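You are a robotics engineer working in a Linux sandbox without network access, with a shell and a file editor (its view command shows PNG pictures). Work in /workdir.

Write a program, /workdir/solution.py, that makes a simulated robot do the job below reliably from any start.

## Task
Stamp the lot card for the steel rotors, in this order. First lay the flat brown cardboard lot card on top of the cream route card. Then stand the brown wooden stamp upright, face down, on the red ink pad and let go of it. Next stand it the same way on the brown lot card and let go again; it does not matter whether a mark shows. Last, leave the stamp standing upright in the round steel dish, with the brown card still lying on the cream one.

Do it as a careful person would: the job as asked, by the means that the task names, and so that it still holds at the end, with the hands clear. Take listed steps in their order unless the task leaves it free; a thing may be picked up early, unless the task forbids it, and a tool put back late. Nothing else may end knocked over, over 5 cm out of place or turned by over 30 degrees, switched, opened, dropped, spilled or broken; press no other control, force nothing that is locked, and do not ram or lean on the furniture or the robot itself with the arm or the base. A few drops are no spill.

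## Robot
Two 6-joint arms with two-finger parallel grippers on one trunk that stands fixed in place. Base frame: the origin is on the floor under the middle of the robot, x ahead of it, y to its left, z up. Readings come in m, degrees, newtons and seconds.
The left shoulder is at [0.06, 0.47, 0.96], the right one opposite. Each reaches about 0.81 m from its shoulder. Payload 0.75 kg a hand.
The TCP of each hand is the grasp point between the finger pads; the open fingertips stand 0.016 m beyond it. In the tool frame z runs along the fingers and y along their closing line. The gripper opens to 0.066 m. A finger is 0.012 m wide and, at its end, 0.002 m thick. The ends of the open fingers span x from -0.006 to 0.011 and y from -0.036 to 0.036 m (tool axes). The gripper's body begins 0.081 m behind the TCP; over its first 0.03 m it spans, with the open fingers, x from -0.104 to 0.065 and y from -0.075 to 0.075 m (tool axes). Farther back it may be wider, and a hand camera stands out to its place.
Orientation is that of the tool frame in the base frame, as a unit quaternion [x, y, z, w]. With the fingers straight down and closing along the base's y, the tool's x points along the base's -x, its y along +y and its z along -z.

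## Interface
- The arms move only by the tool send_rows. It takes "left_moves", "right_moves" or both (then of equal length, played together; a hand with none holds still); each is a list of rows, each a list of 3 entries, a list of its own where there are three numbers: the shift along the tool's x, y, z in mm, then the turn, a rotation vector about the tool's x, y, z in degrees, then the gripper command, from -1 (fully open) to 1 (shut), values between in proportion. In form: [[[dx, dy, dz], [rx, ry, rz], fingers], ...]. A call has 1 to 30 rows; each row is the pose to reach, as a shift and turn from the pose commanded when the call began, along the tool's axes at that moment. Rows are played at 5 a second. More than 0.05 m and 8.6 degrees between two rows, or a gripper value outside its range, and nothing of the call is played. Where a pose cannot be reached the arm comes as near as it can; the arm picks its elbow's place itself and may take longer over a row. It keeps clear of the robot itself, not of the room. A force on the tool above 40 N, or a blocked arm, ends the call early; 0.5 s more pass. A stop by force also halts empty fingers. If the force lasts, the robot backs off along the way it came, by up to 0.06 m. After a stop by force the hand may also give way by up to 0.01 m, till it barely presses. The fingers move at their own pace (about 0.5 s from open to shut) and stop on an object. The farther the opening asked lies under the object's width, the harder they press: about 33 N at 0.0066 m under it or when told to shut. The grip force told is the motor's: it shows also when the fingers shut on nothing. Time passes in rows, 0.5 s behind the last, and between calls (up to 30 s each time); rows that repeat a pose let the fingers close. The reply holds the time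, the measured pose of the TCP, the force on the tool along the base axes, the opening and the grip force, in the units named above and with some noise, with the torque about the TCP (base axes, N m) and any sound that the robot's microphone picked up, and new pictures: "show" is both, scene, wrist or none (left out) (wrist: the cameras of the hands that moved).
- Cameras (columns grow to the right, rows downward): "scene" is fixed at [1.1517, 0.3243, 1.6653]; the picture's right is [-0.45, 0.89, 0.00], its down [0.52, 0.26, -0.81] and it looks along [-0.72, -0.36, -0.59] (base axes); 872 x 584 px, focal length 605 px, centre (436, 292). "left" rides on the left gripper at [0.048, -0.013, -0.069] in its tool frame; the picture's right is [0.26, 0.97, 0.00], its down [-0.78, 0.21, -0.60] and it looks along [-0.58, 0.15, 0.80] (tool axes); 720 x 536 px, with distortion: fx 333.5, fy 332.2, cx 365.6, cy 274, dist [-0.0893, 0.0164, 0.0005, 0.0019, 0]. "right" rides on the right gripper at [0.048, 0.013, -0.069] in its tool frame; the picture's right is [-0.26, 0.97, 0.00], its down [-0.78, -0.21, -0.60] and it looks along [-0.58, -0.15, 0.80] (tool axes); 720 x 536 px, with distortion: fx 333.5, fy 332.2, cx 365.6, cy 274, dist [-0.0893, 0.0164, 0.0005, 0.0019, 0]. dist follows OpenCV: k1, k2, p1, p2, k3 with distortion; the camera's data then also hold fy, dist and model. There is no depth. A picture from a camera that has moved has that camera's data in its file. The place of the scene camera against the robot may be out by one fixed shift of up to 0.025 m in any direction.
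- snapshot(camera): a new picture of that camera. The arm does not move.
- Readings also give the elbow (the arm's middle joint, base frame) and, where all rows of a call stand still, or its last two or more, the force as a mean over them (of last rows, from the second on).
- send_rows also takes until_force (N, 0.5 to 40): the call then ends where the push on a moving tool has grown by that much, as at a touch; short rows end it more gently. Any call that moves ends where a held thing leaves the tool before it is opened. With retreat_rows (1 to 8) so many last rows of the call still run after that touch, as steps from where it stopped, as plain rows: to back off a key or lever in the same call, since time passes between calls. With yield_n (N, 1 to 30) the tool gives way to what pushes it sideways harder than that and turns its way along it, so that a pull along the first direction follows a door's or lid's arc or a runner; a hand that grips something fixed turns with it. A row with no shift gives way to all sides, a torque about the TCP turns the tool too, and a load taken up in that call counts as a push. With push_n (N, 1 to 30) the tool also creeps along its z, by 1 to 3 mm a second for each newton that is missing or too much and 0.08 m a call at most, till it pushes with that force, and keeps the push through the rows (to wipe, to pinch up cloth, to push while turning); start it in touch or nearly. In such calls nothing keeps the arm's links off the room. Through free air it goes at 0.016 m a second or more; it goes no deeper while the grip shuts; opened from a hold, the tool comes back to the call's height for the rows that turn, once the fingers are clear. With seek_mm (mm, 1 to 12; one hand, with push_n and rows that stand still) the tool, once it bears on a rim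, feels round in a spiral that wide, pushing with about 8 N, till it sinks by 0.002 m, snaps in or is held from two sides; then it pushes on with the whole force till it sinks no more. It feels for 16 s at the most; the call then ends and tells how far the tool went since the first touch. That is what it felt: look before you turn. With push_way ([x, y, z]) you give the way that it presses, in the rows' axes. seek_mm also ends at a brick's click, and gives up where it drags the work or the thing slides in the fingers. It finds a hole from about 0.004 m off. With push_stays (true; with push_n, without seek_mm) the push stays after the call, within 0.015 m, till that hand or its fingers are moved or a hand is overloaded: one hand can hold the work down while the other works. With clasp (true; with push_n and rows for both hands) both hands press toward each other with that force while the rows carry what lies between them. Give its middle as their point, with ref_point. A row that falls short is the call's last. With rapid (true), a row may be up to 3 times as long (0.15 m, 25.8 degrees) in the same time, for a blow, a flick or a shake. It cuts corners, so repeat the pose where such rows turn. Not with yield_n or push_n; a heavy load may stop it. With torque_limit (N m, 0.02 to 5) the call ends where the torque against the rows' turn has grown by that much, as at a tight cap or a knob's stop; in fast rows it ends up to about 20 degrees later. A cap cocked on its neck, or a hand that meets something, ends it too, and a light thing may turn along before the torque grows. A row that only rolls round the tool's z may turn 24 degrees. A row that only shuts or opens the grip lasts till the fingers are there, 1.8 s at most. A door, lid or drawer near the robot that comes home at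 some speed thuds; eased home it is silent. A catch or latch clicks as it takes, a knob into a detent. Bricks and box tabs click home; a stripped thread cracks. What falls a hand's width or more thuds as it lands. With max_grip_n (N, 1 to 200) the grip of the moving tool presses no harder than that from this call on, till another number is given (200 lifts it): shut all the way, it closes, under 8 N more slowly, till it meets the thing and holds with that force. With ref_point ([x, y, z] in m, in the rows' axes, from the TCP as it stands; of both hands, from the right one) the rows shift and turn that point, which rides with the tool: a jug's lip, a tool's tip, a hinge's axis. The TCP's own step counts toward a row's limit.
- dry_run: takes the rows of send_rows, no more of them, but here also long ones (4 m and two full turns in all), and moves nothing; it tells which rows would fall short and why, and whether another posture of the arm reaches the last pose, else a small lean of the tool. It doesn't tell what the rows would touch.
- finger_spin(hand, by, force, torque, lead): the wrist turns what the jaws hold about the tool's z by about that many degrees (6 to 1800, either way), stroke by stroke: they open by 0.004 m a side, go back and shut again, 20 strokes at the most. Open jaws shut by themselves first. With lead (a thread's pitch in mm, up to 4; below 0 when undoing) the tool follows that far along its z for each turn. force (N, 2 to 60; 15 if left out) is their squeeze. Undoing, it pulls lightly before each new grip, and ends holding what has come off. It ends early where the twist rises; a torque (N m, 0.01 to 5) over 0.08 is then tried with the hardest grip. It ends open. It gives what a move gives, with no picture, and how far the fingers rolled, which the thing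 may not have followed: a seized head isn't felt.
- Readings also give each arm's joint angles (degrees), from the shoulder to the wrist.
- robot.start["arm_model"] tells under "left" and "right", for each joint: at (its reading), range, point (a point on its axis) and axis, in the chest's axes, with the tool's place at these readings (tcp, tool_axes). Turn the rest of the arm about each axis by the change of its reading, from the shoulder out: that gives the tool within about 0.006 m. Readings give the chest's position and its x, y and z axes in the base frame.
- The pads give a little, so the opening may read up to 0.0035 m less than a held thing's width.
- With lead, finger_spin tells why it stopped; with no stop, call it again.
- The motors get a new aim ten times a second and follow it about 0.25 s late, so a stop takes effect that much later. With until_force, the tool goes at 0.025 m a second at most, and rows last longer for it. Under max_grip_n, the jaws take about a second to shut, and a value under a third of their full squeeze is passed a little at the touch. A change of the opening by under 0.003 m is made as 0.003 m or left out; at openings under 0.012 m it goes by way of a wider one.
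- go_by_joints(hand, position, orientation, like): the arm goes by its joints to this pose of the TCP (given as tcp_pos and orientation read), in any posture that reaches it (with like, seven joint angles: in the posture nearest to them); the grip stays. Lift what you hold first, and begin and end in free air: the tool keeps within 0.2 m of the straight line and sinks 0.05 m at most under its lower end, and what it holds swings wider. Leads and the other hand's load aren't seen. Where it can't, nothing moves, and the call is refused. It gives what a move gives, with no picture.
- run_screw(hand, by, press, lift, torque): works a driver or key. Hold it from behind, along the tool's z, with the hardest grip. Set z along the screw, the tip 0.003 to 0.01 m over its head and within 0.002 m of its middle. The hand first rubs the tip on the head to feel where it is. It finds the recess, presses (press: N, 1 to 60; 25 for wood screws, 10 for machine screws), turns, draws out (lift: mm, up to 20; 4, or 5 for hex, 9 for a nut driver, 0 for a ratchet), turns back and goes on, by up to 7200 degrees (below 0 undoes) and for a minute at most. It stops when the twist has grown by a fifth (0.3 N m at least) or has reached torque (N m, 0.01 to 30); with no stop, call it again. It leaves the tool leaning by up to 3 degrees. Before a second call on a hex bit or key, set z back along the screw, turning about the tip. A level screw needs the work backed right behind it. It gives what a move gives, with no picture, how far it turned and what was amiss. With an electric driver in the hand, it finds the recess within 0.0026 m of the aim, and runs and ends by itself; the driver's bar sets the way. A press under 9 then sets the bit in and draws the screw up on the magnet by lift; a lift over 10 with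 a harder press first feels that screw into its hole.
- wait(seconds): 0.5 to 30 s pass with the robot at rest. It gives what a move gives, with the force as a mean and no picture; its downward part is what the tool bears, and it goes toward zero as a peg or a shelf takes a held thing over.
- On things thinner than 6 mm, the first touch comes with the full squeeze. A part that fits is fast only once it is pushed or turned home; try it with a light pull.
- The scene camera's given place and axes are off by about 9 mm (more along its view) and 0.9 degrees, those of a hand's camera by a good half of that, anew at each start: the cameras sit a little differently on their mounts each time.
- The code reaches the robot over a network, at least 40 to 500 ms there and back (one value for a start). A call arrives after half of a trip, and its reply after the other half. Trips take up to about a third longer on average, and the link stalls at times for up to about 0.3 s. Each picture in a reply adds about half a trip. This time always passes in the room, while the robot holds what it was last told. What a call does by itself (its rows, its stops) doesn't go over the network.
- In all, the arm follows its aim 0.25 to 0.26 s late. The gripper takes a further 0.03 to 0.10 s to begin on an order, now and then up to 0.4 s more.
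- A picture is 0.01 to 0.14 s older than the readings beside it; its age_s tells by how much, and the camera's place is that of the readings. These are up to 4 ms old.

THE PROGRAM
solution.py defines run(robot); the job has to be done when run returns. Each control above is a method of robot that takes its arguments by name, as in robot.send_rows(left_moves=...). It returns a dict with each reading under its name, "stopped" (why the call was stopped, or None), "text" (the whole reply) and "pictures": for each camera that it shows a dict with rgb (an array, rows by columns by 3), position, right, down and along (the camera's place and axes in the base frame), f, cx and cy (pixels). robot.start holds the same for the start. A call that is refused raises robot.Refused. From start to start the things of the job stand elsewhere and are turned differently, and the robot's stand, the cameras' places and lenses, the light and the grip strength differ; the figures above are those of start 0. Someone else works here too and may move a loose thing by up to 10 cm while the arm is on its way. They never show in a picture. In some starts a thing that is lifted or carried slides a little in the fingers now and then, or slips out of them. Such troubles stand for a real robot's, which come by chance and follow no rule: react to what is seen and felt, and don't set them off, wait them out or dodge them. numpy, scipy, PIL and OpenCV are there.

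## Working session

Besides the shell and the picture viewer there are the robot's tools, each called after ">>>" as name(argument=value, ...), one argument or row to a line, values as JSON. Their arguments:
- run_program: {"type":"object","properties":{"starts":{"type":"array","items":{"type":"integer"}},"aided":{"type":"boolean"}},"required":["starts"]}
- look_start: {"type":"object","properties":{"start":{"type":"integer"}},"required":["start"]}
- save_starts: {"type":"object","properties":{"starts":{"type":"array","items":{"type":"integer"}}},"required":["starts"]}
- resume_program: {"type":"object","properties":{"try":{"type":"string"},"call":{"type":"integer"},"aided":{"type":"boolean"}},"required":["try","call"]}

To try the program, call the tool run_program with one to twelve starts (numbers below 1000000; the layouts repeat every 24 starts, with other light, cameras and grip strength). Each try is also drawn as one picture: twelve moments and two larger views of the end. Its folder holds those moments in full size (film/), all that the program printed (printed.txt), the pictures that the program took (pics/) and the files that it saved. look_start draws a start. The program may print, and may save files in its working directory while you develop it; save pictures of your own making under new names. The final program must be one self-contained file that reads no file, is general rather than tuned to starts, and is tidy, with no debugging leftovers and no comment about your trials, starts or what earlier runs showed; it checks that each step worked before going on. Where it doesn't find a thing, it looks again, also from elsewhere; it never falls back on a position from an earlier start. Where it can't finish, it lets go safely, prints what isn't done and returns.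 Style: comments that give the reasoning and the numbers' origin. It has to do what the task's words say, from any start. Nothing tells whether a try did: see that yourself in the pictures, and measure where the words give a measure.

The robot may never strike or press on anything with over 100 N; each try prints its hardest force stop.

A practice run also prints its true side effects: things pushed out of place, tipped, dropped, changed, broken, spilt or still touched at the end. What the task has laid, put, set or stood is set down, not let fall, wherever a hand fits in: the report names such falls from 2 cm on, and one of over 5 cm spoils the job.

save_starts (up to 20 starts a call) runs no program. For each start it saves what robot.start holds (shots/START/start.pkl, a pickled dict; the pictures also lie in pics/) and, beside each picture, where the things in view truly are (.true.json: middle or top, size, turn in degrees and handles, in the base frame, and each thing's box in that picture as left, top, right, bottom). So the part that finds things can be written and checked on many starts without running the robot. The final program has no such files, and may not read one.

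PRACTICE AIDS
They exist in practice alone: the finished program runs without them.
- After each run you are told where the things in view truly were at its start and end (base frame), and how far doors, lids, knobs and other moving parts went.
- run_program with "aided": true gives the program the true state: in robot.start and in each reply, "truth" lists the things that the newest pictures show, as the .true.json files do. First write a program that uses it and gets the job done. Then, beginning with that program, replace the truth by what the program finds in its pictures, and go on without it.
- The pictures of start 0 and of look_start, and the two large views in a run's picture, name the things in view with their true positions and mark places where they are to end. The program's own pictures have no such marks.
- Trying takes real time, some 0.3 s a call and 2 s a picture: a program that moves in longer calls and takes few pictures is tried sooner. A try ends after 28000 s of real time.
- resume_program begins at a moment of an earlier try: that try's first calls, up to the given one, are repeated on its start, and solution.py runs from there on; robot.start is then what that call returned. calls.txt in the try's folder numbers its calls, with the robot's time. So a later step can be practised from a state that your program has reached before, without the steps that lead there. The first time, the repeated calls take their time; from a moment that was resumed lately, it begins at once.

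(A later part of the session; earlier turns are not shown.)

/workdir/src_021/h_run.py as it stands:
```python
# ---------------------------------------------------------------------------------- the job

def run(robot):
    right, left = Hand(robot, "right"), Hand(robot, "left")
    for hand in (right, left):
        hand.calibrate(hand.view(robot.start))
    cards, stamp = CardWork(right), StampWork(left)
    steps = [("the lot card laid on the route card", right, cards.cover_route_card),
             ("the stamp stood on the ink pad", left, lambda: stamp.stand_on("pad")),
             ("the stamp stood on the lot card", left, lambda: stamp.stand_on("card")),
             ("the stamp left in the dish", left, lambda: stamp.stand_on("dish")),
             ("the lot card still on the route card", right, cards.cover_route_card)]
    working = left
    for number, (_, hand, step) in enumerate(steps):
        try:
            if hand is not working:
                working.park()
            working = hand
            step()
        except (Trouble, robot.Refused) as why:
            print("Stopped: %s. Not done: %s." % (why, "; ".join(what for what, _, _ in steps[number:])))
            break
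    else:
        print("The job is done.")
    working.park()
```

```bash
cd /workdir; cat src/d_find.py src/e_hand.py
```

```text
# ---------------------------------------------------------------------------------- the things

# Shapes in metres, measured in close pictures. Each has its origin in the middle of its foot and
# its x along its long side.
CARD_THICKNESS, PAD_HEIGHT, DISH_HEIGHT = 0.003, 0.014, 0.042
CARD_OUTLINE = np.array([       # the long side toward -y is torn
    [-0.074, 0.048], [-0.048, 0.048], [-0.020, 0.0435], [0.073, 0.0425], [0.0745, -0.043],
    [0.060, -0.0445], [0.045, -0.0425], [0.026, -0.0465], [0.013, -0.044], [-0.006, -0.047],
    [-0.020, -0.045], [-0.036, -0.047], [-0.050, -0.053], [-0.067, -0.0545], [-0.067, -0.028],
    [-0.070, -0.016], [-0.0685, 0.007]])
CARD = [np.c_[CARD_OUTLINE, np.full(len(CARD_OUTLINE), CARD_THICKNESS)]]
PAD = [box([-0.05, 0.05], [-0.035, 0.035], [0, PAD_HEIGHT])]
PAD_OUTLINE = PAD[0][[0, 2, 6, 4], :2]
KNOB_RADIUS, KNOB_HEIGHT = 0.0137, 0.056     # the knob is widest here
KNOB_RINGS = [(0.0065, 0.040), (0.0108, 0.047), (0.0138, 0.054), (0.0124, 0.066), (0.0062, 0.070)]
HANDLE = [np.vstack([ring(r, z) for r, z in KNOB_RINGS]),
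          np.vstack([ring(0.0054, 0.0175), ring(0.0064, 0.040)])]
STAMP_HULL = HANDLE + [np.vstack([ring(0.028, 0), ring(0.028, 0.019)])]     # however it is turned
DISH_RIM, DISH_FLOOR, ROTOR_RADIUS, BORE_RADIUS = 0.074, 0.066, 0.0405, 0.012     # radii
# The route card's print as (x from, x to, y from, y to, darkness): heading, steps, entries.
ROUTE_ROWS = 0.026 - 0.0123 * np.arange(6)
ROUTE_PRINT = ([(-0.064, 0.001, 0.0365, 0.0435, 1.0), (0.009, 0.065, 0.0375, 0.0425, 1.0)]
               + [(-0.063, -0.018, y - 0.0025, y + 0.0025, 0.7) for y in ROUTE_ROWS]
               + [(-0.007, 0.014, y - 0.0025, y + 0.0025, 0.5) for y in ROUTE_ROWS[:5]])

# A thing that was found: the middle of its foot, its turn in degrees, how sure that is (0 to 1),
# and the view as corrected by it.
Found = namedtuple("Found", "p yaw score view")


def placed(shape, p, yaw):
    return [part @ spin(yaw).T + p for part in shape]


def depth_in(outline, thing, point):
    """How far a point lies inside a thing's outline, as seen from above."""
    local = 1000 * (at_height(point, 0) - thing.p) @ spin(thing.yaw)
    return cv2.pointPolygonTest(np.float32(1000 * outline), (local[0], local[1]), True) / 1000


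def level_grid(centre, half, z, cell):
    """Points of a level grid round a centre; rows run along x and columns along y."""
    x, y = (c + np.arange(-int(h / cell), int(h / cell) + 1) * cell
            for c, h in zip(centre[:2], np.broadcast_to(half, 2)))
    return np.stack(np.broadcast_arrays(x[:, None], y, z), -1)


def correlate(image, kernel):
    return cv2.filter2D(image.astype(np.float32), -1, kernel.astype(np.float32),
                        borderType=cv2.BORDER_CONSTANT)


def scan(view, image, patterns, centre, half, z, yaws, cell=0.004):
    """Where flat patterns, each a list of (polygon, value) pairs, together best match an image
    laid out at height z. Only what can be seen is compared; the less, the less a match counts."""
    radius = max(np.linalg.norm(polygon, axis=1).max() for polygon, _ in patterns[0]) + 0.012
    grid, n = level_grid(centre, np.add(half, radius), z, cell), int(radius / cell)
    plan, seen = view.plan(image, grid)
    plan, inside = plan * seen, disc(n)
    count = np.maximum(correlate(seen, inside), 1)
    total = correlate(plan, inside)
    spread = np.maximum(correlate(plan ** 2, inside) - total ** 2 / count, 0) + 1e-3 * count

    def match(pattern, yaw):
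        fine = np.zeros((4 * (2 * n + 1),) * 2, np.float32)
        for polygon, value in pattern:
            corners = (polygon @ spin(yaw)[:2, :2].T / cell + n + 0.5) * 4 - 0.5
            cv2.fillPoly(fine, [np.round(corners[:, ::-1]).astype(np.int32)], value)
        kernel = cv2.GaussianBlur(cv2.resize(fine, inside.shape, interpolation=cv2.INTER_AREA),
                                  (0, 0), 0.8) * inside
        weight = correlate(seen, kernel)
        own = np.maximum(correlate(seen, kernel ** 2) - weight ** 2 / count, 1e-3)
        return ((correlate(plan, kernel) - total * weight / count) / np.sqrt(spread * own)
                * np.sqrt(np.maximum(weight, 0) / kernel.sum()))[n:-n, n:-n]

    best = Found(centre, 0.0, -1.0, view)
    for yaw in yaws:
        score = np.mean([match(pattern, yaw) for pattern in patterns], 0)
        row, column = np.unravel_index(score.argmax(), score.shape)
        if score[row, column] > best.score:
            best = Found(grid[n + row, n + column], float(yaw), float(score[row, column]), view)
    return best


def fit(view, shape, mask, p, yaw, tilt_error=3.0, height_error=0.01, share=0.7):
    """Fit a shape that stands at a known height to the border of a mask.

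    The hand's true tilt and height are fitted with it, held near their readings by the errors
    expected of them. The score is the share of the outline that lies on the border, times the
    share of the inside that the mask fills. It drops where less than the given share of the
    outline can be seen, or where the fit is far from what was expected."""
    edge, z = edge_distance(mask), p[2]
    unit = np.array([0.03, 0.03, 20.0, np.radians(tilt_error), np.radians(tilt_error), height_error])
    first = np.array([p[0], p[1], yaw, 0, 0, 0])

    def state(x):
        x = first + x * unit
        return np.array([x[0], x[1], z]), x[2], view.corrected(x[3:5], x[5])

    def misfit(x, points, soft):
        p, yaw, seen = state(x)
        off = sample(edge, seen.pixels(points @ spin(yaw).T + p)) / soft
        # Far-off points lose their pull. Neighbours share their errors, so that the whole
        # outline counts as about 36 measurements.
        return np.r_[np.sign(off) * np.sqrt(np.log1p(off ** 2) * 36 / len(off)), x]

    x = np.zeros(6)
    for soft in (6.0, 2.5, 1.0, 1.0):
        p, yaw, seen = state(x)
        points = seen.contour(placed(shape, p, yaw))
        if len(points) < 12:
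            return Found(p, yaw, 0.0, view)
        x = least_squares(misfit, x, args=((points - p) @ spin(yaw), soft), max_nfev=15).x
    p, yaw, seen = state(x)
    parts = placed(shape, p, yaw)
    points, inside = seen.contour(parts), seen.draw(parts) & ~view.hidden
    if len(points) < 12 or not inside.any():
        return Found(p, yaw, 0.0, view)
    on_border = np.mean(np.abs(sample(edge, seen.pixels(points))) < 1.5 + len(points) / 150)
    in_sight = min(1.0, len(points) / len(seen.contour(parts, anywhere=True)) / share)
    likely = np.exp(-0.5 * max(np.abs(x).max() - 2.5, 0) ** 2)
    return Found(p, yaw, float(on_border * mask[inside].mean() * in_sight * likely), seen)


def coloured(view, hues, strength):
    """Pixels within a span of hues, with specks taken off and holes (writing, glints) filled."""
    mask = (view.hue > hues[0]) & (view.hue < hues[1]) & (view.strength > strength)
    return binary_fill_holes(grow(grow(mask, -1), 1))


# Hues and strengths in all lights: pad -3 degrees and 0.86, knob 17 to 33 and 0.47, lot card 49
# (up to 83 where it is overexposed) and 0.30, stamp block and boxes 50 to 56 and 0.45.
def card_mask(view):
    mask = (view.hue > 36) & (view.hue < 100) & (view.strength > 0.17) & (view.yellow < 0.32)
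    return binary_fill_holes(grow(grow(grow(mask, 1), -3), 2))


def find_slab(view, shape, outline, mask, centre, half, z, yaw, flips, errors):
    """A flat thing lying at height z, turned about as told or in any way. A part of a rectangle
    also matches it crosswise, so the best match of that kind is fitted too."""
    def rough(yaws):
        return scan(view, mask, [[(outline, 1.0)]], centre, half, z + shape[0][:, 2].mean(), yaws)

    first = rough(range(0, 180, 10) if yaw is None else yaw + np.arange(-15, 16, 5))
    if first.score < 0.35:
        return None
    starts = [first] if yaw is not None else [first, rough(first.yaw + np.arange(50, 131, 10))]
    found = max((fit(view, shape, mask, at_height(start.p, z), start.yaw + flip, **errors)
                 for start in starts for flip in flips), key=lambda f: f.score)
    return found if found.score > 0.5 else None


def find_card(view, centre, half, z, yaw=None, **errors):
    flips = (0, 180) if yaw is None else (0,)
    return find_slab(view, CARD, CARD_OUTLINE, card_mask(view), centre, half, z, yaw, flips, errors)


def find_pad(view, centre, half, yaw=None, **errors):
    mask = coloured(view, (-20, 9), 0.25)
    return find_slab(view, PAD, PAD_OUTLINE, mask, centre, half, TABLE, yaw, (0,), errors)


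def find_stamp(view, centre, half, z, **errors):
    """The stamp standing upright at height z, by its red-brown handle."""
    # On the pad, the blur between the red and the yellow block forms a ring of the handle's hue.
    mask = grow(grow(coloured(view, (9, 38), 0.2) & ((view.hue < 42) | (view.strength < 0.25)), -2), 2)
    # The knob is the thickest part of the handle, so the deepest point of each patch is tried.
    depth = cv2.distanceTransform((mask & ~view.hidden).astype(np.uint8), cv2.DIST_L2, 5)
    count, labels = cv2.connectedComponents((depth > 3).astype(np.uint8))
    fits = []
    for label in range(1, count):
        row, column = np.unravel_index((depth * (labels == label)).argmax(), depth.shape)
        ray = view.axes @ np.linalg.solve(view.K, [column, row, 1.0])
        by_size = KNOB_RADIUS * view.K[0, 0] / depth[row, column]
        by_height = (z + KNOB_HEIGHT - view.origin[2]) / min(ray[2], -0.01)
        if abs((by_size - by_height) * ray[2]) > 0.02 + 0.35 * by_size:
            continue
        # From afar the height tells the distance best, from near by the size.
        for knob in (view.origin + distance * ray for distance in (by_size, by_height)):
            if np.all(np.abs(knob[:2] - centre[:2]) < half):
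                fits.append(fit(view, HANDLE, mask, at_height(knob, z), 0.0, **errors))
    found = max(fits, key=lambda f: f.score, default=None)
    return found if found and found.score > 0.5 else None


def find_route_card(view, centre, half):
    """The cream card can be as white as the table, so it is found by the layout of its print."""
    grey = cv2.GaussianBlur(view.rgb.astype(np.float32).mean(2), (0, 0), 0.7)
    stroke = 0.003 * view.K[0, 0] / max(view.origin[2] - TABLE, 0.1)    # pixels, at the most
    paper = cv2.morphologyEx(grey, cv2.MORPH_CLOSE, disc(int(stroke) + 1))
    ink = cv2.GaussianBlur((1 - grey / (paper + 1)).clip(0, 0.4), (0, 0), 0.6 * stroke)
    # Dark and coloured things have fine dark lines of their own.
    bare = copy.copy(view)
    other = (paper < 0.55 * np.percentile(paper[~view.hidden], 85)) | (view.strength > 0.24)
    bare.hidden = view.hidden | grow(grow(other, -2), 6)
    # Any dark line passes for the heading, so the rows under it also have to match by themselves.
    whole = [(np.array([[a, c], [b, c], [b, d], [a, d]]), v) for a, b, c, d, v in ROUTE_PRINT]
    patterns = [whole, whole[2:]]
    rough = scan(bare, 8 * ink, patterns, centre, half, TABLE, range(0, 360, 8), 0.003)
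    found = scan(bare, 8 * ink, patterns, rough.p, 0.015, TABLE, rough.yaw + np.arange(-8, 9, 2), 0.002)
    return found if found.score > 0.42 else None


def find_dish(view, centre, half, tilt_error=3.0, height_error=0.01):
    """Bare steel has no colour of its own; the dish is found by the circles of rim and floor."""
    grey = np.log(view.bright + 4)
    slope = np.gradient(grey, axis=1) + 1j * np.gradient(grey, axis=0)
    # Doubled angles make a dark and a bright side of an edge count alike.
    power = cv2.GaussianBlur(np.abs(slope).astype(np.float32) ** 2, (0, 0), 2) + 0.012 ** 2
    edges = slope ** 2 / power * ~grow(view.hidden, 2)
    coarse, fine = ([cv2.GaussianBlur(np.float32(part), (0, 0), blur) for part in (edges.real, edges.imag)]
                    for blur in (3.0, 1.2))
    circles = np.array([ring(DISH_RIM, DISH_HEIGHT, 60), ring(DISH_FLOOR, 0.004, 60)])

    def match(seen, spots, field):
        """How well edges run along the circles. The floor shows only through the rim."""
        points = spots[..., None, None, :] + circles
        pixels = seen.pixels(points)
        along = (np.roll(pixels, 1, -2) - np.roll(pixels, -1, -2)) @ [1, 1j]
        across = -along ** 2 / (np.abs(along) ** 2 + 1e-9)
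        value = sample(field[0], pixels) * across.real + sample(field[1], pixels) * across.imag
        sight = seen.origin - points
        through = circles + sight * (DISH_HEIGHT - circles[..., 2:]) / sight[..., 2:]
        shown = seen.shows(points) & (np.hypot(through[..., 0], through[..., 1]) < DISH_RIM + 1e-4)
        return (value * shown).sum((-1, -2)) / np.maximum(shown.sum((-1, -2)), 50)

    def best_spot(seen, p, half, cell):
        spots = level_grid(p, half, TABLE, cell).reshape(-1, 3)
        scores = match(seen, spots, coarse)
        return scores.max(), spots[scores.argmax()]

    def state(x):
        """The hand's errors, and a shift from where the rough find then comes to lie."""
        seen = view.corrected(np.radians(tilt_error) * x[:2], height_error * x[2])
        line = seen.lean @ (rough + 0.02 * UP - view.origin)
        p = seen.origin + line * (TABLE + 0.02 - seen.origin[2]) / line[2]
        return seen, at_height(p[:2] + 0.005 * x[3:], TABLE)

    def doubt(x):
        return 0.004 * x[:3] @ x[:3]

    rough, starts = best_spot(view, centre, half, 0.006)[1], []
    for errors in itertools.product(range(-2, 3), range(-2, 3), range(-1, 2)):
        x = np.r_[errors, 0.0, 0.0]
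        seen, p = state(x)
        score, spot = best_spot(seen, p, 0.016, 0.004)
        starts.append((score - 0.5 * doubt(x), np.r_[errors, (spot - p)[:2] / 0.005]))
    x = max(starts, key=lambda start: start[0])[1]
    best = minimize(lambda x: doubt(x) - match(*state(x), fine), x, method="Nelder-Mead",
                    options={"initial_simplex": x + 0.4 * np.eye(6, 5), "xatol": 0.05, "fatol": 1e-3})
    seen, p = state(best.x)
    return Found(p, 0.0, min(-best.fun, 1.0), seen) if -best.fun > 0.55 else None


def find_rotors(view, centre, half):
    """Middles of the rotor tops: a dark bore with bright steel on every side of it."""
    cell, n = 0.002, 18
    x, y = np.mgrid[-n:n + 1, -n:n + 1] * cell
    grid = level_grid(centre, np.add(half, n * cell), ROTOR_TOP, cell)
    plan, seen = view.plan(np.log(view.bright + 10), grid)

    def mean(patch):
        count = correlate(seen, patch)
        return np.where(count > 0.5 * patch.sum(), correlate(plan * seen, patch) / (count + 1e-6), np.nan)

    # The gaps between the stacks are dark too, but they run out in dark lines, so the darkest of
    # 16 sectors is compared. Gaps then reach a contrast of 0.4, near bores 0.6 to 2.
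    radius, sector = np.hypot(x, y), np.floor(np.arctan2(y, x) * 8 / np.pi) % 16
    face = (radius > BORE_RADIUS + 0.004) & (radius < BORE_RADIUS + 0.012)
    sides = np.array([mean(face & (sector == k)) for k in range(16)])
    bore = mean(radius < BORE_RADIUS - 0.001)
    contrast = np.where(np.isnan(sides).sum(0) < 5, np.fmin.reduce(sides) - bore, 0)
    contrast = cv2.GaussianBlur(np.nan_to_num(contrast), (0, 0), 1)
    return grid[(contrast > 0.55) & (contrast >= cv2.dilate(contrast, disc(int(0.06 / cell))))]


# ---------------------------------------------------------------------------------- the hands

OVER_ROTORS = ROTOR_TOP + 0.09      # TCP height at which the hand clears everything
FINGERTIP = 0.016       # beyond the TCP
# Line of sight from the camera, in tool axes, into the half of the picture that has no fingers.
CLEAR_SIGHT = np.array([-0.25, 0.0, 0.97])
CAMERA = np.array([0.048, 0.0, -0.069])


def finger_shapes(opening, length):
    """Both fingers from their tips back, in tool axes; the wedge was fitted to their pictures."""
    return [np.vstack([box([-0.0034, 0.0062], side * (opening / 2 + np.array([0, 0.003])), [FINGERTIP]),
                       box([-0.0034 - 0.174 * length, 0.0062 + 0.213 * length],
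                           side * (opening / 2 + np.array([0, 0.003 + 0.377 * length])),
                           [FINGERTIP - length])]) for side in (-1, 1)]


# Points of the open gripper in tool axes, as the other hand's camera measured it: fingers, rail,
# motor housing, camera stalk and wrist, each by its corners and the points midway between them.
GRIPPER = np.vstack([(part[:, None] + part).reshape(-1, 3) / 2 for part in (
    finger_shapes(FULL_OPENING, 0.097) + [box([-0.035, 0.035], [-0.075, 0.075], [-0.11, -0.081]),
                                          box([-0.115, -0.035], [-0.025, 0.025], [-0.14, -0.09]),
                                          box([0.03, 0.065], [-0.035, 0.035], [-0.11, -0.06]),
                                          box([-0.035, 0.035], [-0.035, 0.035], [-0.23, -0.11])])])


class Hand(Arm):
    """An arm with its gripper and camera."""

    def __init__(self, robot, side):
        super().__init__(robot, side)
        self.mount = np.zeros(3)    # true less given place of the camera, in tool axes
        self.brightest = None
        self.held = []              # shape of what the fingers hold, in tool axes
        self.rest = np.array([0.30, 0.96 * self.shoulder[1], 1.17])     # clear of everything
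        self.other, self.parked = None, False

    def look(self):
        return self.view(self.robot.snapshot(camera=self.side))

    def view(self, reply):
        """The view in a reply, with the fingers and what they hold marked as hidden."""
        view = View(reply["pictures"][self.side], self.p)
        view.origin = view.origin + self.R @ self.mount
        knuckles = [box([-0.022, 0.024], side * (self.width / 2 + np.array([0, 0.04])),
                        [-0.075, -0.04]) for side in (-1, 1)]
        parts = finger_shapes(self.width, 0.075) + knuckles + self.held
        return view.without([self.p + part @ self.R.T for part in parts])

    def calibrate(self, view):
        """Find the camera's place on its mount from the open fingertips in a new view.

        What has stayed dark in all such views so far is finger, whatever lay behind it."""
        light = view.bright / np.percentile(view.bright, 90)
        self.brightest = light if self.brightest is None else np.maximum(self.brightest, light)
        edge = edge_distance(self.brightest < 0.62)
        fingers = [self.p + part @ self.R.T for part in finger_shapes(self.width, 0.05)]
        points = view.contour(fingers, anywhere=True)
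        points = points[(points - self.p) @ self.R[:, 2] > -0.006]

        def misfit(mount):
            return sample(edge, view.pixels(points - ((mount - self.mount) @ self.R.T)[..., None, :]))

        steps = np.arange(-0.012, 0.0121, 0.002)    # three times the mounts' scatter
        tries = np.stack(np.meshgrid(steps, steps, steps), -1).reshape(-1, 3)
        first = tries[np.minimum(np.abs(misfit(tries)), 10).mean(1).argmin()]
        best = least_squares(misfit, first, x_scale=0.003, loss="cauchy")
        if np.median(np.abs(best.fun)) < 1.5:
            self.mount = best.x

    def bearing(self, point):
        """The heading from the shoulder to a point, along which the arm reaches farthest."""
        return heading_of(point - self.shoulder)

    def vantage(self, point, distance, pitch, heading, sight=CLEAR_SIGHT):
        """A pose that shows a point from so far, at this pitch or the steepest one in reach."""
        for pitch in np.arange(pitch, 34, -5):
            R = tool_frame(heading, pitch)
            p = point - R @ (CAMERA + distance * sight)
            if self.reaches(p, R):
                break
        return p, R

    def travel(self, p, R, height, opening=None):
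        """Go up to a height, across and down to a pose. False if the hand did not get there.
        The arms work over the same ground, so the other one makes way first."""
        self.parked = p is self.rest
        if not (self.parked or self.other.parked):
            self.other.park()
        opening = self.opening if opening is None else opening
        path, start = [], (self.p, self.R)
        for goal in ((at_height(self.p, max(self.p[2], height)), self.R),
                     (at_height(p, max(p[2], height)), R), (p, R)):
            if np.linalg.norm(goal[0] - start[0]) > 0.002 or goal[1] is not start[1]:
                path, start = path + self.line(*goal, opening, 0.02, start), goal
        return self.play(path) and self.at(p)

    def park(self):
        self.travel(self.rest, tool_frame(0, 90), OVER_ROTORS)

    def survey(self, p, heading, pitch):
        """The view from a pose high over everything."""
        self.travel(np.array(p), tool_frame(heading, pitch), min(p[2], OVER_ROTORS),
                    None if self.held else FULL_OPENING)
        view = self.look()
        if not self.held:
            self.calibrate(view)
        return view

    def set_fingers(self, opening, rows):
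        """Open or shut over so many rows and stand till the fingers are there. Commanded to the
        middle of their friction, the joints neither creep nor spring when a load comes off."""
        widths = list(np.linspace(self.width, opening, rows + 1)[1:]) + [opening] * 3
        return self.play([(self.p, self.R, width) for width in widths], touching=True,
                         fixed_lag=np.mean(self.lag_band(self.q), 0))

    def touch_down(self, p, R, doubt, press=0.0035):
        """Lower the hand onto something that it should meet at p, give or take the doubt.
        Gives the height at which the touch began, or None.

        The force readings are mostly friction, so a touch is told by the hand staying behind its
        aim by the press. 3.5 mm mean about 4 N; a joint that sticks can feign up to 4.5 mm."""
        if not self.move(p + doubt * UP, R, step=0.008):
            return None
        top, R, lag = self.p, self.R, self.lag
        least, free = 0.0, top[2]
        for z in np.arange(top[2] - 0.003, p[2] - doubt - 0.015, -0.003):
            if not self.play([(at_height(top, z), R, self.opening)], touching=True, fixed_lag=lag):
                return None
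            least = min(least, self.p[2] - z)
            if self.p[2] - z < least + 0.001:
                free = self.p[2]
            elif self.p[2] - z > least + press:
                return max(min(free, self.p[2] + 0.008), self.p[2])
        return None

    def let_go(self):
        """Open, and draw the fingers back along themselves."""
        self.set_fingers(FULL_OPENING, rows=8)
        self.held = []
        self.move(self.p - 0.04 * self.R[:, 2], step=0.008)
        self.move(self.p - 0.04 * self.R[:, 2] + 0.03 * UP)

    def put_down(self):
        """Lower what is still held straight down till it touches something, and let it go."""
        if self.held and self.width > 0.0007:
            doubt = (self.p[2] - TABLE - 0.03) / 2
            self.touch_down(self.p - doubt * UP, self.R, doubt, press=0.0065)
        if self.held:
            self.let_go()
```

```bash
cd /workdir; cat src/f_card.py
```

```text
# ---------------------------------------------------------------------------------- the lot card

CARD_HALF_WIDTH = 0.045
PINCH_DEPTH = 0.012     # of the TCP inside the card's edge
LAY_PITCH = 70.0        # any flatter, and the open gripper's rail would come near the table
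# Poses (position, heading, pitch) from which the right hand's camera sweeps the table and the rotors.
ROUTE_SWEEP = [((0.33, -0.14, 1.10), 0, 90), ((0.33, -0.02, 1.10), 20, 85), ((0.42, -0.12, 1.11), 10, 80),
               ((0.28, -0.20, 1.11), 30, 90), ((0.38, 0.04, 1.10), 40, 70)]
TABLE_PART = np.array([0.38, -0.08]), (0.16, 0.24)      # middle and half size of what that covers
ROTOR_SWEEP = [((0.48, -0.37, 1.20), 0, 55), ((0.48, -0.24, 1.20), 15, 55), ((0.48, -0.52, 1.20), -5, 55),
               ((0.56, -0.37, 1.22), 5, 45)]


class CardWork:
    """The lot card cannot be pinched off the rotors where it lies. It is dragged until it juts
    out over their front row, taken by its faces, and lowered onto the route card."""

    def __init__(self, hand):
        self.hand = hand
        self.rotors = np.empty((0, 3))
        self.route = None       # the route card as last seen

    def seek_route_card(self):
        for pose in ROUTE_SWEEP:
            self.route = find_route_card(self.hand.survey(*pose), *TABLE_PART)
            if self.route:
                return
        raise Trouble("the route card was not found")

    def seek_on_rotors(self):
        for pose in ROTOR_SWEEP:
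            # From so far a fit cannot tell the hand's tilt.
            card = find_card(self.hand.survey(*pose), np.array([0.7, -0.37]), (0.2, 0.3), ROTOR_TOP,
                             tilt_error=1)
            if card:
                return card
        return None

    def study(self, guess):
        """Look at the card on the rotors and at the rotors in front of it."""
        hand, heading = self.hand, self.hand.bearing(guess)
        hand.travel(*hand.vantage(guess - 0.06 * way(heading), 0.28, 65, heading), OVER_ROTORS,
                    FULL_OPENING)
        card = find_card(hand.look(), guess, 0.16, ROTOR_TOP)
        if card:
            # Rotors that the card now covers are kept, shifted as those are that both views show.
            seen = find_rotors(card.view, card.p, (0.2, 0.25))
            shifts = seen[:, None] - self.rotors
            same = np.linalg.norm(shifts, axis=2) < 0.03
            shift = np.median(shifts[same], 0) if same.any() else 0
            rotors = np.vstack([seen, self.rotors[~same.any(0)] + shift])
            # They stand in rows along y; a find outside any row is a shadow between the stacks.
            self.rotors = rotors[(np.abs(rotors[:, :1] - rotors[:, 0]) < 0.02).sum(1) > 2]
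        return card

    def notches(self):
        """Between neighbours of the front row: the middle of their common tangent, over which
        the card would tip, and the level direction from there into the stack."""
        front = sorted((r for r in self.rotors if not any(
            other[0] < r[0] - 0.03 and abs(other[1] - r[1]) < 0.07 for other in self.rotors)),
            key=lambda r: r[1])
        for a, b in zip(front, front[1:]):
            inward = way(heading_of(b - a) - 90)
            if 1.7 < gap(a, b) / ROTOR_RADIUS < 2.5 and inward[0] > 0.8:
                yield (a + b) / 2 - ROTOR_RADIUS * inward, inward

    def facing(self, card):
        """The heading square to the card's long sides that lies nearest to the one the wrist
        likes: level fingers have to point well to the right of the arm's own direction."""
        liked = self.hand.bearing(card.p) - 40
        return liked + wrap(card.yaw + 90 - liked, 180)

    def pinch_pose(self, centre, heading, room):
        """Where level fingers can take a card by its near side and keep so much room from the
        rotors: (position, offset along the side), or None."""
        R = tool_frame(heading, 2, -90)
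        for offset in (0.0, -0.01, 0.01, -0.02, 0.02):
            p = centre - (CARD_HALF_WIDTH - PINCH_DEPTH) * way(heading) + offset * way(heading + 90)
            low = GRIPPER[GRIPPER[:, 1] > -0.01] @ R.T + p
            if (np.linalg.norm((low[:, None] - self.rotors)[..., :2], axis=2).min() > ROTOR_RADIUS + room
                    and all(self.hand.reaches(p - back * way(heading) + up * UP, R)
                            for back, up in ((0, 0), (0.06, 0), (0.08, 0.09)))):
                return p, offset
        return None

    def plan_drag(self, card):
        """The least shift and twist after which the card can be pinched. Its middle stays
        14 mm behind the tipping line, which is three times the error of finding either."""
        plans = [(tangent + 0.014 * inward - card.p, twist)
                 for tangent, inward in self.notches() for twist in range(-90, 91, 10)]
        plans.sort(key=lambda plan: np.linalg.norm(plan[0]) + 0.004 * abs(plan[1]))
        for shift, twist in plans:
            if self.pinch_pose(card.p + shift, self.facing(card) + twist, 0.014):
                return shift, twist
        raise Trouble("no place at the rotors' front where the lot card could be taken")

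    def drag(self, card, shift, twist):
        """Set both fingertips on the card, which follows their rubber, and move them."""
        hand, heading = self.hand, self.hand.bearing(card.p)
        tip = np.array([0.006, 0, FINGERTIP])
        # Behind the middle the fingers cannot tip the card; nearer points serve to reach it.
        # Under 45 degrees the camera's stalk would touch; down on the table the hand stands steep.
        on_rotors = ((0.010, 55), (0.010, 50), (-0.005, 50), (-0.02, 50), (-0.03, 45))
        for ahead, pitch in on_rotors if card.p[2] == ROTOR_TOP else ((0, 80), (0, 65), (-0.02, 50)):
            R = tool_frame(heading, pitch)
            offset = ahead * way(heading) + CARD_THICKNESS * UP - R @ tip
            if hand.reaches(card.p + offset + 0.01 * way(heading) + 0.02 * UP, R):
                break
        else:
            raise Trouble("the lot card is out of reach")
        hand.travel(card.p + offset - 0.11 * R[:, 2] - 0.02 * way(heading), R, card.p[2] + 0.09, 0.04)
        near = find_card(hand.look(), card.p, 0.06, card.p[2])
        if near is None or gap(near.p, card.p) > 0.035:
            return
        p = near.p + offset - near.view.rise * UP
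        hand.move(p + 0.03 * UP, R)
        if hand.touch_down(p, R, 0.012):
            # In short strokes, since the height that the arm reads changes with its posture.
            # The card turns with the fingers only while it slides, so a twist gets 60 mm of way.
            strokes = 1 + int(max(np.linalg.norm(shift) / 0.03, abs(twist) / 5))
            detour = max(0.06 - np.linalg.norm(shift), 0) / 2 * way(0) * bool(twist)
            for k in np.arange(1, strokes + 1) / strokes:
                depth = hand.p[2] - 0.007
                goal = at_height(p + k * shift + np.sin(np.pi * k) * detour, depth)
                if not hand.play(hand.line(goal, spin(k * twist) @ R, 0.04, 0.004,
                                           (at_height(hand.p, depth), hand.R)), touching=True):
                    break
        hand.move(hand.p + 0.04 * UP, step=0.008)

    def pinch(self, card, p, offset):
        """Take the jutting card by its faces. Gives its middle in tool axes and its turn about
        the tool's y, or None."""
        hand, facing = self.hand, self.facing(card)
        ahead, left = way(facing), way(facing + 90)
        # Heading first and pitch second keeps the wrist away from its straight posture.
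        hand.travel(p - 0.07 * ahead + 0.12 * UP, tool_frame(facing, 55, -90), OVER_ROTORS, 0.0)
        # The hand is off in another way in this posture, so it is aimed anew. Only half of the card
        # fits in beside the fingers, and its place along its length is known only if an end shows.
        for side in (0.05, 0.085, 0.015):
            hand.move(p - 0.08 * ahead + (side - offset) * left + 0.10 * UP, tool_frame(facing, 5, -90))
            seen = find_card(hand.look(), card.p, 0.05, ROTOR_TOP, card.yaw, tilt_error=5, share=0.4)
            if seen:
                corners = placed(CARD, seen.p, seen.yaw)[0]
                if seen.view.shows(corners[(corners - seen.p) @ left > 0.055] + 0.005 * left).all():
                    break
        else:
            return None
        # The card's seeming turn tells the error of the hand's heading.
        skew = wrap(card.yaw - seen.yaw)
        error = spin(skew) @ seen.view.lean
        centre = hand.p + spin(skew) @ (seen.p - hand.p) + (CARD_THICKNESS / 2 - seen.view.rise) * UP
        # A little high, the lower finger lifts the card; low, the upper one would tip it.
        p = centre - (CARD_HALF_WIDTH - PINCH_DEPTH) * ahead + offset * left + 0.003 * UP
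        for askew in np.linspace(0, skew, 5):
            R = error.T @ tool_frame(facing + askew, 0, -90)
            if hand.reaches(p, R) and hand.reaches(p - 0.06 * ahead, R):
                break
        hand.move(p - 0.06 * ahead + 0.06 * UP, R, FULL_OPENING)
        # In stages, so that a finger which meets a rotor pushes no farther.
        if hand.move(p - 0.06 * ahead, R) and all(
                hand.move(stage, R, step=0.006) and gap(hand.p, stage) < 0.01
                for stage in p - np.outer([0.03, 0.015, 0], ahead)):
            hand.set_fingers(0.0, rows=8)
            if self.holding():
                return (centre - hand.p) @ (error @ hand.R) * [1, 0, 1], np.radians(askew)
            hand.set_fingers(FULL_OPENING, rows=4)
        hand.move(p - 0.07 * ahead, R, step=0.008)
        hand.move(p - 0.07 * ahead + 0.12 * UP, R)
        return None

    def holding(self):
        return self.hand.width > 0.0007     # the 3 mm card reads about 2 mm, empty fingers 0

    def lay_pose(self, middle, skew):
        """The pose in which the held card's far edge stands on that of the route card."""
        route = self.route
        heading = float(np.clip(wrap(route.yaw + 90 - 10, 180) + 10, -15, 45))
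        R = tool_frame(heading, LAY_PITCH, -90)
        edge = route.p + (CARD_HALF_WIDTH - 0.010) * way(heading)   # it slides on as it is laid
        turned = R @ turn([0, -skew, 0])
        return edge - CARD_HALF_WIDTH * R[:, 2] - turned @ middle, turned, heading

    def lay(self, middle, skew):
        """Carry the card to the route card and lay it down."""
        hand = self.hand
        hand.held = [box([-0.08, 0.08], [-0.004, 0.004], [-0.05, 0.05]) + middle]
        # Level, and just high enough for the lower finger, until past the rotors' end; only there
        # is the card swung down.
        over = hand.p + [0.01, 0, 0.035]
        past = np.array([over[0], max(over[1], self.route.p[1] - 0.10), over[2]])
        hand.move(at_height(hand.p, over[2]), step=0.006)
        hand.move(over)
        hand.move(past)
        for attempt in range(3):
            p, R, heading = self.lay_pose(middle, skew)
            if not (self.holding() and hand.travel(p + 0.10 * UP, R, hand.p[2])):
                continue
            seen = find_route_card(hand.look(), self.route.p, 0.14)
            self.route = seen or self.route
            if seen and gap(self.lay_pose(middle, skew)[0], p) < 0.02:
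                break
            if not seen and attempt == 0:
                self.seek_route_card()
        p, R, heading = self.lay_pose(middle, skew)
        if not (self.holding() and hand.move(p + 0.04 * UP, R)):
            return hand.put_down()
        touch = hand.touch_down(p, R, 0.015) or p[2]
        # The card leans back onto the lower finger as that opens, to asin(33 / 90) = 21 degrees
        # under its pitch. Its near edge is then lowered on the circle about the far one till the
        # fingertip is 10 mm over the table, and slides down the finger as that is drawn back.
        # The height that was felt and the one that was reckoned are about equally sure.
        p, ahead = at_height(hand.p, (touch + p[2]) / 2), way(heading)
        hand.set_fingers(FULL_OPENING, rows=12)
        hand.held = []
        hand.move(p - 0.022 * ahead - 0.036 * UP, R, step=0.004)
        hand.move(p - 0.047 * ahead - 0.036 * UP, R, step=0.002)
        hand.move(p - 0.050 * ahead + 0.08 * UP, R, step=0.01)

    def take_from_rotors(self):
        """Drag the card until it can be pinched, and pinch it. Gives the grip, or None."""
        card = None
        for _ in range(10):
            card = card or self.seek_on_rotors()
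            if card is None:
                return None
            card = self.study(card.p)
            if card is None:
                continue
            pose = self.pinch_pose(card.p, self.facing(card), 0.010)
            if pose:
                grip = self.pinch(card, *pose)
                if grip:
                    return grip
                continue
            # A long drag stops 25 mm short, to be looked at again before the edge. The card turns
            # by about half of what the hand does.
            shift, twist = self.plan_drag(card)
            length = np.linalg.norm(shift)
            shift = shift * (1 - 0.025 / length if length > 0.05 else 1)
            self.drag(card, shift, np.clip(2 * twist, -30, 30))
            card = card._replace(p=card.p + shift)
        raise Trouble("the lot card could not be taken from the rotors")

    def seek_on_table(self):
        """The lot card if it lies on the table. The route card is seen anew if enough of it shows."""
        hand, guess = self.hand, self.route.p
        for pose in ROUTE_SWEEP:
            hand.travel(*hand.vantage(guess, 0.25, 85, 30), OVER_ROTORS, FULL_OPENING)
            card = find_card(hand.look(), guess, 0.2, TABLE)
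            if card:
                view = card.view.without(placed(CARD, card.p, card.yaw))
                self.route = find_route_card(view, self.route.p, 0.14) or self.route
                return card
            card = find_card(hand.survey(*pose), *TABLE_PART, TABLE, tilt_error=1)
            guess = card.p if card else guess
        return None

    def cover_route_card(self):
        """Bring the lot card onto the route card from wherever it lies, till it is seen there.
        Within 35 mm of that one's middle, more than half of it lies on it."""
        on_table = self.route is not None
        if not on_table:
            self.seek_route_card()
        for _ in range(7):
            card = self.seek_on_table() if on_table else None
            if card is None:
                grip = self.take_from_rotors()
                if grip:
                    self.lay(*grip)
                elif on_table:
                    raise Trouble("the lot card was not found")
                on_table = True
            elif gap(card.p, self.route.p) > 0.035:
                self.drag(card, self.route.p - card.p, 0)
            else:
                return
        raise Trouble("the lot card would not go onto the route card")
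```

```bash
cd /workdir; cat src/g_stamp.py src/h_run.py; cat dev.py mk.sh ed.py
```

```text
# ---------------------------------------------------------------------------------- the stamp

# Poses (position, heading, pitch) from which the left hand's camera sweeps the table.
TABLE_SWEEP = [((0.27, 0.11, 1.17), 0, 90), ((0.34, 0.06, 1.08), 0, 85), ((0.34, 0.24, 1.12), 0, 85),
               ((0.42, 0.10, 1.10), -20, 70), ((0.30, -0.03, 1.08), -30, 70)]
CARRY = TABLE + DISH_HEIGHT + KNOB_HEIGHT + 0.027   # TCP height at which the stamp clears the dish
# Where the stamp is stood: height of the surface, its outline, and how far from its middle the
# stamp may be aimed along its x and y, which leaves some 35 mm for the stamp and the arm's errors.
Stand = namedtuple("Stand", "level outline leeway")
STANDS = {"pad": Stand(TABLE + PAD_HEIGHT, PAD_OUTLINE, np.array([0.012, 0.002])),
          "card": Stand(TABLE + CARD_THICKNESS, CARD_OUTLINE, np.array([0.036, 0.010])),
          "dish": Stand(TABLE + 0.014, ring(DISH_FLOOR, 0)[:, :2], np.array([0.012, 0.012]))}


class StampWork:
    """The stamp is taken by its knob and set down at the same pitch, so that it stays upright."""

    def __init__(self, left, right):
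        self.left, self.right = left, right
        self.hand = left
        self.known = {}         # name: Found, as last seen

    def level_at(self, point):
        """The height of what lies under a point."""
        return max((stand.level for name, stand in STANDS.items() if name in self.known
                    and depth_in(stand.outline, self.known[name], point) > 0), default=TABLE)

    def find(self, name, view, centre, half, yaw=None, **errors):
        if name == "stamp":
            return find_stamp(view, centre, half, self.level_at(centre), **errors)
        if name == "card":
            return find_card(view, centre, half, TABLE, yaw, **errors)
        if name == "pad":
            return find_pad(view, centre, half, yaw, **errors)
        return find_dish(view, centre, half, **errors)

    def sweep(self, names):
        """Look over the table from above, from two poses at least, till the things are found."""
        seen = {}
        poses = [(self.left, pose) for pose in TABLE_SWEEP] + [(self.right, pose) for pose in ROUTE_SWEEP]
        for count, (hand, pose) in enumerate(poses if names else []):
            view = hand.survey(*pose)
            for name in names:
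                # From so far a fit cannot tell the hand's tilt.
                found = self.find(name, view, np.array([0.42, 0.07]), (0.24, 0.42), tilt_error=1)
                if found and (name not in seen or found.score > seen[name].score):
                    seen[name] = found
            if count and all(name in seen and seen[name].score > 0.7 for name in names):
                break
        self.known.update(seen)
        if len(seen) < len(names):
            raise Trouble("not found: " + ", ".join(name for name in names if name not in seen))

    def locate(self, name):
        """A close look at a thing; if it is not where it was, it is sought first."""
        hand = self.hand
        for attempt in range(4):
            if name in self.known:
                guess = self.known.pop(name).p
                heading = hand.bearing(guess) / 2
                hand.travel(*hand.vantage(guess, 0.27 if name == "dish" else 0.24, 85 - 5 * attempt,
                                          heading), CARRY + 0.04, FULL_OPENING)
                found = self.find(name, hand.look(), guess, 0.14)
                if found:
                    self.known[name] = found
                    if gap(found.p, guess) < 0.06:
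                        return found
                    continue
            self.sweep([name])
        raise Trouble("the %s was not found" % name)

    def room(self, p, R):
        """Height of the gripper over what may lie under it. Beyond the dish and beyond the cards
        stand boxes of up to 0.12 m, behind the latter the rotors; the robot's own plate
        reaches to x = 0.20 m and is 0.10 m over the table."""
        x, y, z = (GRIPPER @ R.T + p).T
        dish, card = self.known["dish"].p, self.known["card"].p
        beyond_cards = y < card[1] - 0.13
        return np.min(z - np.select(
            [beyond_cards & (x > card[0] + 0.09), beyond_cards | (y > dish[1] + 0.08), x < 0.215,
             np.abs(np.hypot(x - dish[0], y - dish[1]) - DISH_RIM) < 0.02],
            [ROTOR_TOP, TABLE + 0.12, TABLE + 0.10, TABLE + DISH_HEIGHT], TABLE + PAD_HEIGHT))

    def best_heading(self, hand, knob, pitch):
        """(cost, tool axes) for holding the knob at a place with this pitch."""
        best, bearing = (np.inf, None), hand.bearing(knob)
        for turned in (0, 10, 20, 30, 45, 60, 75, -10, -20, -30, -45):  # the wrist toward the robot
            R = tool_frame(bearing + turned * np.sign(hand.shoulder[1]), pitch)
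            spare = 0.015 * way(bearing)    # for what a closer look may still correct
            if all(hand.reaches(p, R) for p in (knob + spare, at_height(knob, CARRY) + spare,
                                                knob - 0.10 * R[:, 2])):
                cost = 0.05 * abs(turned) + 2000 * max(0.015 - self.room(knob, R), 0)
                best = min(best, (cost, R), key=lambda choice: choice[0])
        return best

    def plan(self, hand, name):
        """(cost, tool axes for taking the stamp, tool axes for leaving it on a thing): as steep
        as the arm reaches both places, and clear of the things around. Under 50 degrees the
        camera sees the table only at a grazing angle and its stalk comes low."""
        places, plans = (self.known["stamp"].p + KNOB_HEIGHT * UP, self.knob_over(hand, name)), []
        for pitch in range(85, 29, -5):
            (cost, take), (more, leave) = (self.best_heading(hand, p, pitch) for p in places)
            plans.append((cost + more - 0.3 * pitch + max(50 - pitch, 0), take, leave))
        return min(plans, key=lambda plan: plan[0])

    def knob_over(self, hand, name):
        """Where the knob is when the stamp stands on a thing. A little nearer to the arm, a far
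        thing is reached with a steeper hand, and the camera's stalk stays outside the dish.
        On the card the left arm counts, which has the farthest to go from there to the dish."""
        thing, stand, hand = self.known[name], STANDS[name], self.left if name == "card" else hand
        nearer = max(gap(thing.p, hand.shoulder) - 0.66, 0.01 if name == "dish" else 0)
        shift = np.clip(-nearer * way(hand.bearing(thing.p) - thing.yaw)[:2], -stand.leeway, stand.leeway)
        return at_height(thing.p + spin(thing.yaw)[:, :2] @ shift, stand.level + KNOB_HEIGHT)

    def take(self, stamp, R):
        """Close in along the fingers, aiming anew at each stop, and grip the knob."""
        hand, knob = self.hand, stamp.p + KNOB_HEIGHT * UP
        hand.travel(knob - 0.10 * R[:, 2], R, CARRY + 0.03, FULL_OPENING)
        for back, within in ((0.045, 0.05), (0.0, 0.025), (0.0, 0.02)):
            stamp = self.find("stamp", hand.look(), knob, within)
            if stamp is None:
                break
            self.known["stamp"] = stamp
            knob = stamp.p + (KNOB_HEIGHT - stamp.view.rise) * UP
            if np.linalg.norm(knob - hand.p) > 0.003 and not hand.move(knob - back * R[:, 2], R, step=0.008):
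                break
        else:
            hand.set_fingers(0.0, rows=10)
            if self.holding():
                hand.held = [(part - KNOB_HEIGHT * UP) @ hand.R for part in STAMP_HULL]
                return True
            hand.set_fingers(FULL_OPENING, rows=5)
        hand.move(knob - 0.10 * R[:, 2], R)
        return False

    def holding(self):
        return self.hand.width > KNOB_RADIUS

    def lookouts(self, view, name, R):
        """Poses from which a thing shows past the held stamp, best first: little of it hidden,
        seen from well above, and with the arm nearly as it will be when setting the stamp down."""
        hand, thing, goal = self.hand, self.known[name], self.knob_over(self.hand, name)
        points = STANDS[name].outline @ spin(thing.yaw)[:, :2].T + thing.p
        points = ((points[:, None] + points) / 2).reshape(-1, 3)
        heading, pitch = heading_of(R[:, 2]), np.degrees(np.arcsin(-R[2, 2]))
        poses = []
        for steeper, back, side, up in itertools.product(
                (0, 15, 30), np.arange(-0.03, 0.19, 0.03), np.arange(-0.12, 0.13, 0.03), (0, 0.03, 0.06)):
            p = at_height(goal - back * way(heading) + side * way(heading + 90), CARRY + up)
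            axes = tool_frame(heading, pitch + steeper)
            if pitch + steeper < 91 and hand.reaches(p, axes) and self.room(p, axes) > 0.02:
                shown = view.shows((points - p) @ axes @ hand.R.T + hand.p).mean()
                line = p + axes @ CAMERA - thing.p
                above = line[2] / np.linalg.norm(line)
                poses.append((2 * min(shown, 0.8) + 2 * min(above, 0.75) - 2 * np.linalg.norm(p - goal)
                              - 0.003 * steeper, p, axes))
        return [pose[1:] for pose in sorted(poses, key=lambda pose: -pose[0])]

    def sight(self, name, R):
        """With the stamp in the hand, make sure that a thing is where it was, or see where it is
        now. Half hidden, a thing can be mistaken, so a new place has to be seen well, and twice."""
        hand, view, first, tried = self.hand, self.hand.look(), self.known[name], []
        for _ in range(4):
            before = self.known[name]
            pose = next((pose for pose in self.lookouts(view, name, R)
                         if all(gap(pose[0], p) > 0.04 for p in tried)), None)
            if pose is None or not hand.travel(*pose, CARRY):
                break
            tried.append(pose[0])
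            view = hand.look()
            fits = [self.find(name, view, first.p, 0.04, first.yaw), self.find(name, view, first.p, 0.14)]
            found = max(filter(None, fits), key=lambda f: f.score, default=None)
            if found and gap(found.p, first.p) < 0.035:
                self.known[name] = first._replace(p=(first.p + found.p) / 2) if found.score > 0.7 else first
                return True
            if found and found.score > 0.75:
                self.known[name] = found
                if gap(found.p, before.p) < 0.025:
                    return True
        self.known[name] = first
        return False

    def carry(self, name, R, sure):
        """Bring the held stamp over a thing and set it down; failing that, back where it stood."""
        hand = self.hand
        places = 2 * [(hand.p, hand.R)]
        hand.move(at_height(hand.p, CARRY), step=0.008)
        if self.holding() and (sure or self.sight(name, R)):
            places = 2 * [(self.knob_over(hand, name), R)] + places
        for knob, R in places:
            if not self.holding() or (hand.travel(knob + 0.035 * UP, R, CARRY)
                                      and hand.touch_down(knob, R, 0.017, press=0.0065)):
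                self.known["stamp"] = self.known["stamp"]._replace(p=at_height(hand.p, self.level_at(hand.p)))
                return hand.let_go()
        raise Trouble("the stamp could not be set down")

    def stands_on(self, name):
        """Whether one picture shows the stamp upright and well inside a thing's outline. In the
        dish it has to be clear of the wall with its corners, 28 mm from its middle."""
        stamp = self.locate("stamp")
        before = self.known[name]
        view = stamp.view.without(placed(STAMP_HULL, stamp.p, 0))
        thing = self.find(name, view, before.p, 0.05, before.yaw, tilt_error=1, height_error=0.003)
        margin = thing and depth_in(STANDS[name].outline, thing, stamp.p)
        return bool(thing) and margin > (0.028 if name == "dish" else 0.016)

    def stand_on(self, name):
        """Stand the stamp on the pad, on the card or in the dish, and let go of it."""
        self.sweep([thing for thing in ("pad", "dish", "card", "stamp") if thing not in self.known])
        before = None
        for _ in range(5):
            # A change of hands is worth it only for a clearly better plan.
            self.hand = min(self.left, self.right,
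                            key=lambda hand: self.plan(hand, name)[0] + 5 * (hand is not self.hand))
            thing, stamp = self.locate(name), self.locate("stamp")
            cost, take, leave = self.plan(self.hand, name)
            if cost < np.inf and self.take(stamp, take):
                # What a look past the stamp missed, and a free look finds unmoved, is there.
                self.carry(name, leave, sure=before is not None and gap(thing.p, before.p) < 0.02)
                if self.stands_on(name):
                    return
                before = thing
        raise Trouble("the stamp would not stand on the " + name)


# ---------------------------------------------------------------------------------- the job

def run(robot):
    left, right = Hand(robot, "left"), Hand(robot, "right")
    left.other, right.other = right, left
    for hand in (left, right):
        hand.calibrate(hand.view(robot.start))
    cards, stamp = CardWork(right), StampWork(left, right)
    steps = [("the lot card laid on the route card", cards.cover_route_card),
             ("the stamp stood on the ink pad", lambda: stamp.stand_on("pad")),
             ("the stamp stood on the lot card", lambda: stamp.stand_on("card")),
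             ("the stamp left in the dish", lambda: stamp.stand_on("dish")),
             ("the lot card still on the route card", cards.cover_route_card)]
    for number, (_, step) in enumerate(steps):
        try:
            step()
        except (Trouble, robot.Refused) as why:
            print("Stopped: %s. Not done: %s." % (why, "; ".join(what for what, _ in steps[number:])))
            break
    else:
        print("The job is done.")
    for hand in (left, right):
        hand.put_down()
        if not hand.parked:
            hand.park()




import pickle,builtins
np.set_printoptions(precision=4,suppress=True,linewidth=160)
HANDS={};LINES=[]
def note(*a):LINES.append(' '.join(str(x) for x in a))
def print(*a):note(*a);builtins.print(*a)
class Rec:
    """development wrapper: logs replies"""
    def __init__(s,r):
        s.r=r;s.start=r.start;s.Refused=r.Refused;s.log=[];s.last=dict(r.start);s.T={};s.tag='start';s.n=0;s.note(r.start,'start',{})
    def note(s,r,name,kw):
        import sys
        s.last={**s.last,**r}
        if 'pictures' not in r:s.last['pictures']={}
        for t in r.get('truth',[]) or []:
            k=t['name']+(str(np.round(t['centre'],2)) if 'rotor' in t['name'] else '');o=s.T.get(k);s.T[k]=t
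            if o and k in('route card','ink pad','dish','lot card','inspection stamp'):
                a,b=(np.array(u.get('centre',u.get('top'))) for u in(o,t))
                if np.linalg.norm(a-b)>0.004:note('  SHIFT',s.n,k,a,b,t['yaw'],t.get('tilt'))
        e=dict(s.last);e['pictures']={c:{**p,'rgb':cv2.imencode('.png',p['rgb'])[1]} for c,p in (r.get('pictures') or {}).items()}
        f=sys._getframe();st=[]
        while f:
            if f.f_code.co_filename==Rec.note.__code__.co_filename and f.f_code.co_name not in('note','<lambda>','run','play','look','w','<genexpr>','stand_on','cover_route_card','take_from_rotors'):st.append(f.f_code.co_name)
            f=f.f_back
        s.tag='/'.join(st[::-1][-3:]) if name!='start' else 'start'
        if name=='snapshot' and kw['camera'] in HANDS:e['mount']=HANDS[kw['camera']].mount;e['held']=HANDS[kw['camera']].held
        if r.get('stopped'):print('  STOP',s.n,s.tag,r['stopped'])
        e['T']=dict(s.T);s.log.append((s.tag,name,kw,e));s.n+=1;return r
    def __getattr__(s,name):
        return lambda **kw:s.note(getattr(s.r,name)(**kw),name,kw)
    def save(s):pickle.dump(s.log,open('log.pkl','wb'));open('notes.txt','w').write('\n'.join(LINES)+'\n')
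REC=[None]
_hi=Hand.__init__
def _init(s,robot,side):_hi(s,robot,side);HANDS[side]=s
Hand.__init__=_init
def tru(n):
    t=REC[0].T.get(n)
    return (np.array(t.get('centre',t.get('top'))),t['yaw'],t.get('tilt')) if t else (np.zeros(3),0,0)
def spy(fn,n):
    def w(view,*a,**k):
        f=fn(view,*a,**k);P,yaw,tilt=tru(n);r=REC[0]
        note(' #%d %s %s'%(r.n-1,r.tag,n[:5]),'none' if f is None else '%.2f err(%.0f %.0f) dyaw %.0f lean(%.1f %.1f) rise %.0f'%(f.score,*(1000*(f.p-P)[:2]),wrap(f.yaw-yaw,180),*np.degrees(rotvec(f.view.lean)[:2]),1000*f.view.rise),'true',P,yaw,tilt)
        return f
    return w
find_card=spy(find_card,'lot card');find_pad=spy(find_pad,'ink pad');find_stamp=spy(find_stamp,'inspection stamp');find_dish=spy(find_dish,'dish');find_route_card=spy(find_route_card,'route card')
def spym(cls,name):
    fn=getattr(cls,name)
    def w(s,*a,**k):
        o=fn(s,*a,**k);h=s if isinstance(s,Hand) else s.hand
        if name=='touch_down':note(' #%d touch'%(REC[0].n-1),o,'off',((h.p-a[0])*1000).round(),'z %.4f'%h.p[2])
        elif name=='set_fingers':note(' #%d fingers'%(REC[0].n-1),a[0],h.width)
        else:note(' #%d %s'%(REC[0].n-1,name),o)
        return o
    setattr(cls,name,w)
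spym(Hand,'touch_down');spym(Hand,'set_fingers');spym(CardWork,'plan_drag');spym(CardWork,'pinch')
_plan=StampWork.plan
def _pl(s,h,n):
    import sys
    o=_plan(s,h,n)
    note(' plan' if sys._getframe(1).f_code.co_name=='stand_on' else ' cand',h.side,n,'%.1f'%o[0],[(round(heading_of(R[:,2])),round(np.degrees(np.arcsin(-R[2,2]))),round(1000*s.room(p,R))) for R,p in zip(o[1:],(s.known['stamp'].p+KNOB_HEIGHT*UP,s.knob_over(h,n))) if R is not None]);return o
StampWork.plan=_pl
_at=Arm.at
def _a(s,p):
    if np.linalg.norm(s.p-p)>0.008:note('  SHORT',REC[0].n-1,REC[0].tag,((s.p-p)*1000).round())
    return _at(s,p)
Arm.at=_a
_di=depth_in
def depth_in(*a):
    import sys
    o=_di(*a)
    if sys._getframe(1).f_code.co_name=='stands_on':print('margin %.0f'%(1000*o))
    return o
_run=run
def run(robot):
    robot=REC[0]=Rec(robot)
    try:(globals().get('test') or _run)(robot)
    finally:robot.save()
#!/bin/bash
cat src/*.py dev.py "$@" > solution.py
def sub(f,a,b):
    f='src/'+f;s=open(f).read();assert s.count(a)==1,(f,a,s.count(a));open(f,'w').write(s.replace(a,b))
def between(f,a,b,new):
    f='src/'+f;s=open(f).read();i=s.index(a);j=s.index(b,i+1) if b else len(s);open(f,'w').write(s[:i]+new+s[j:])
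```

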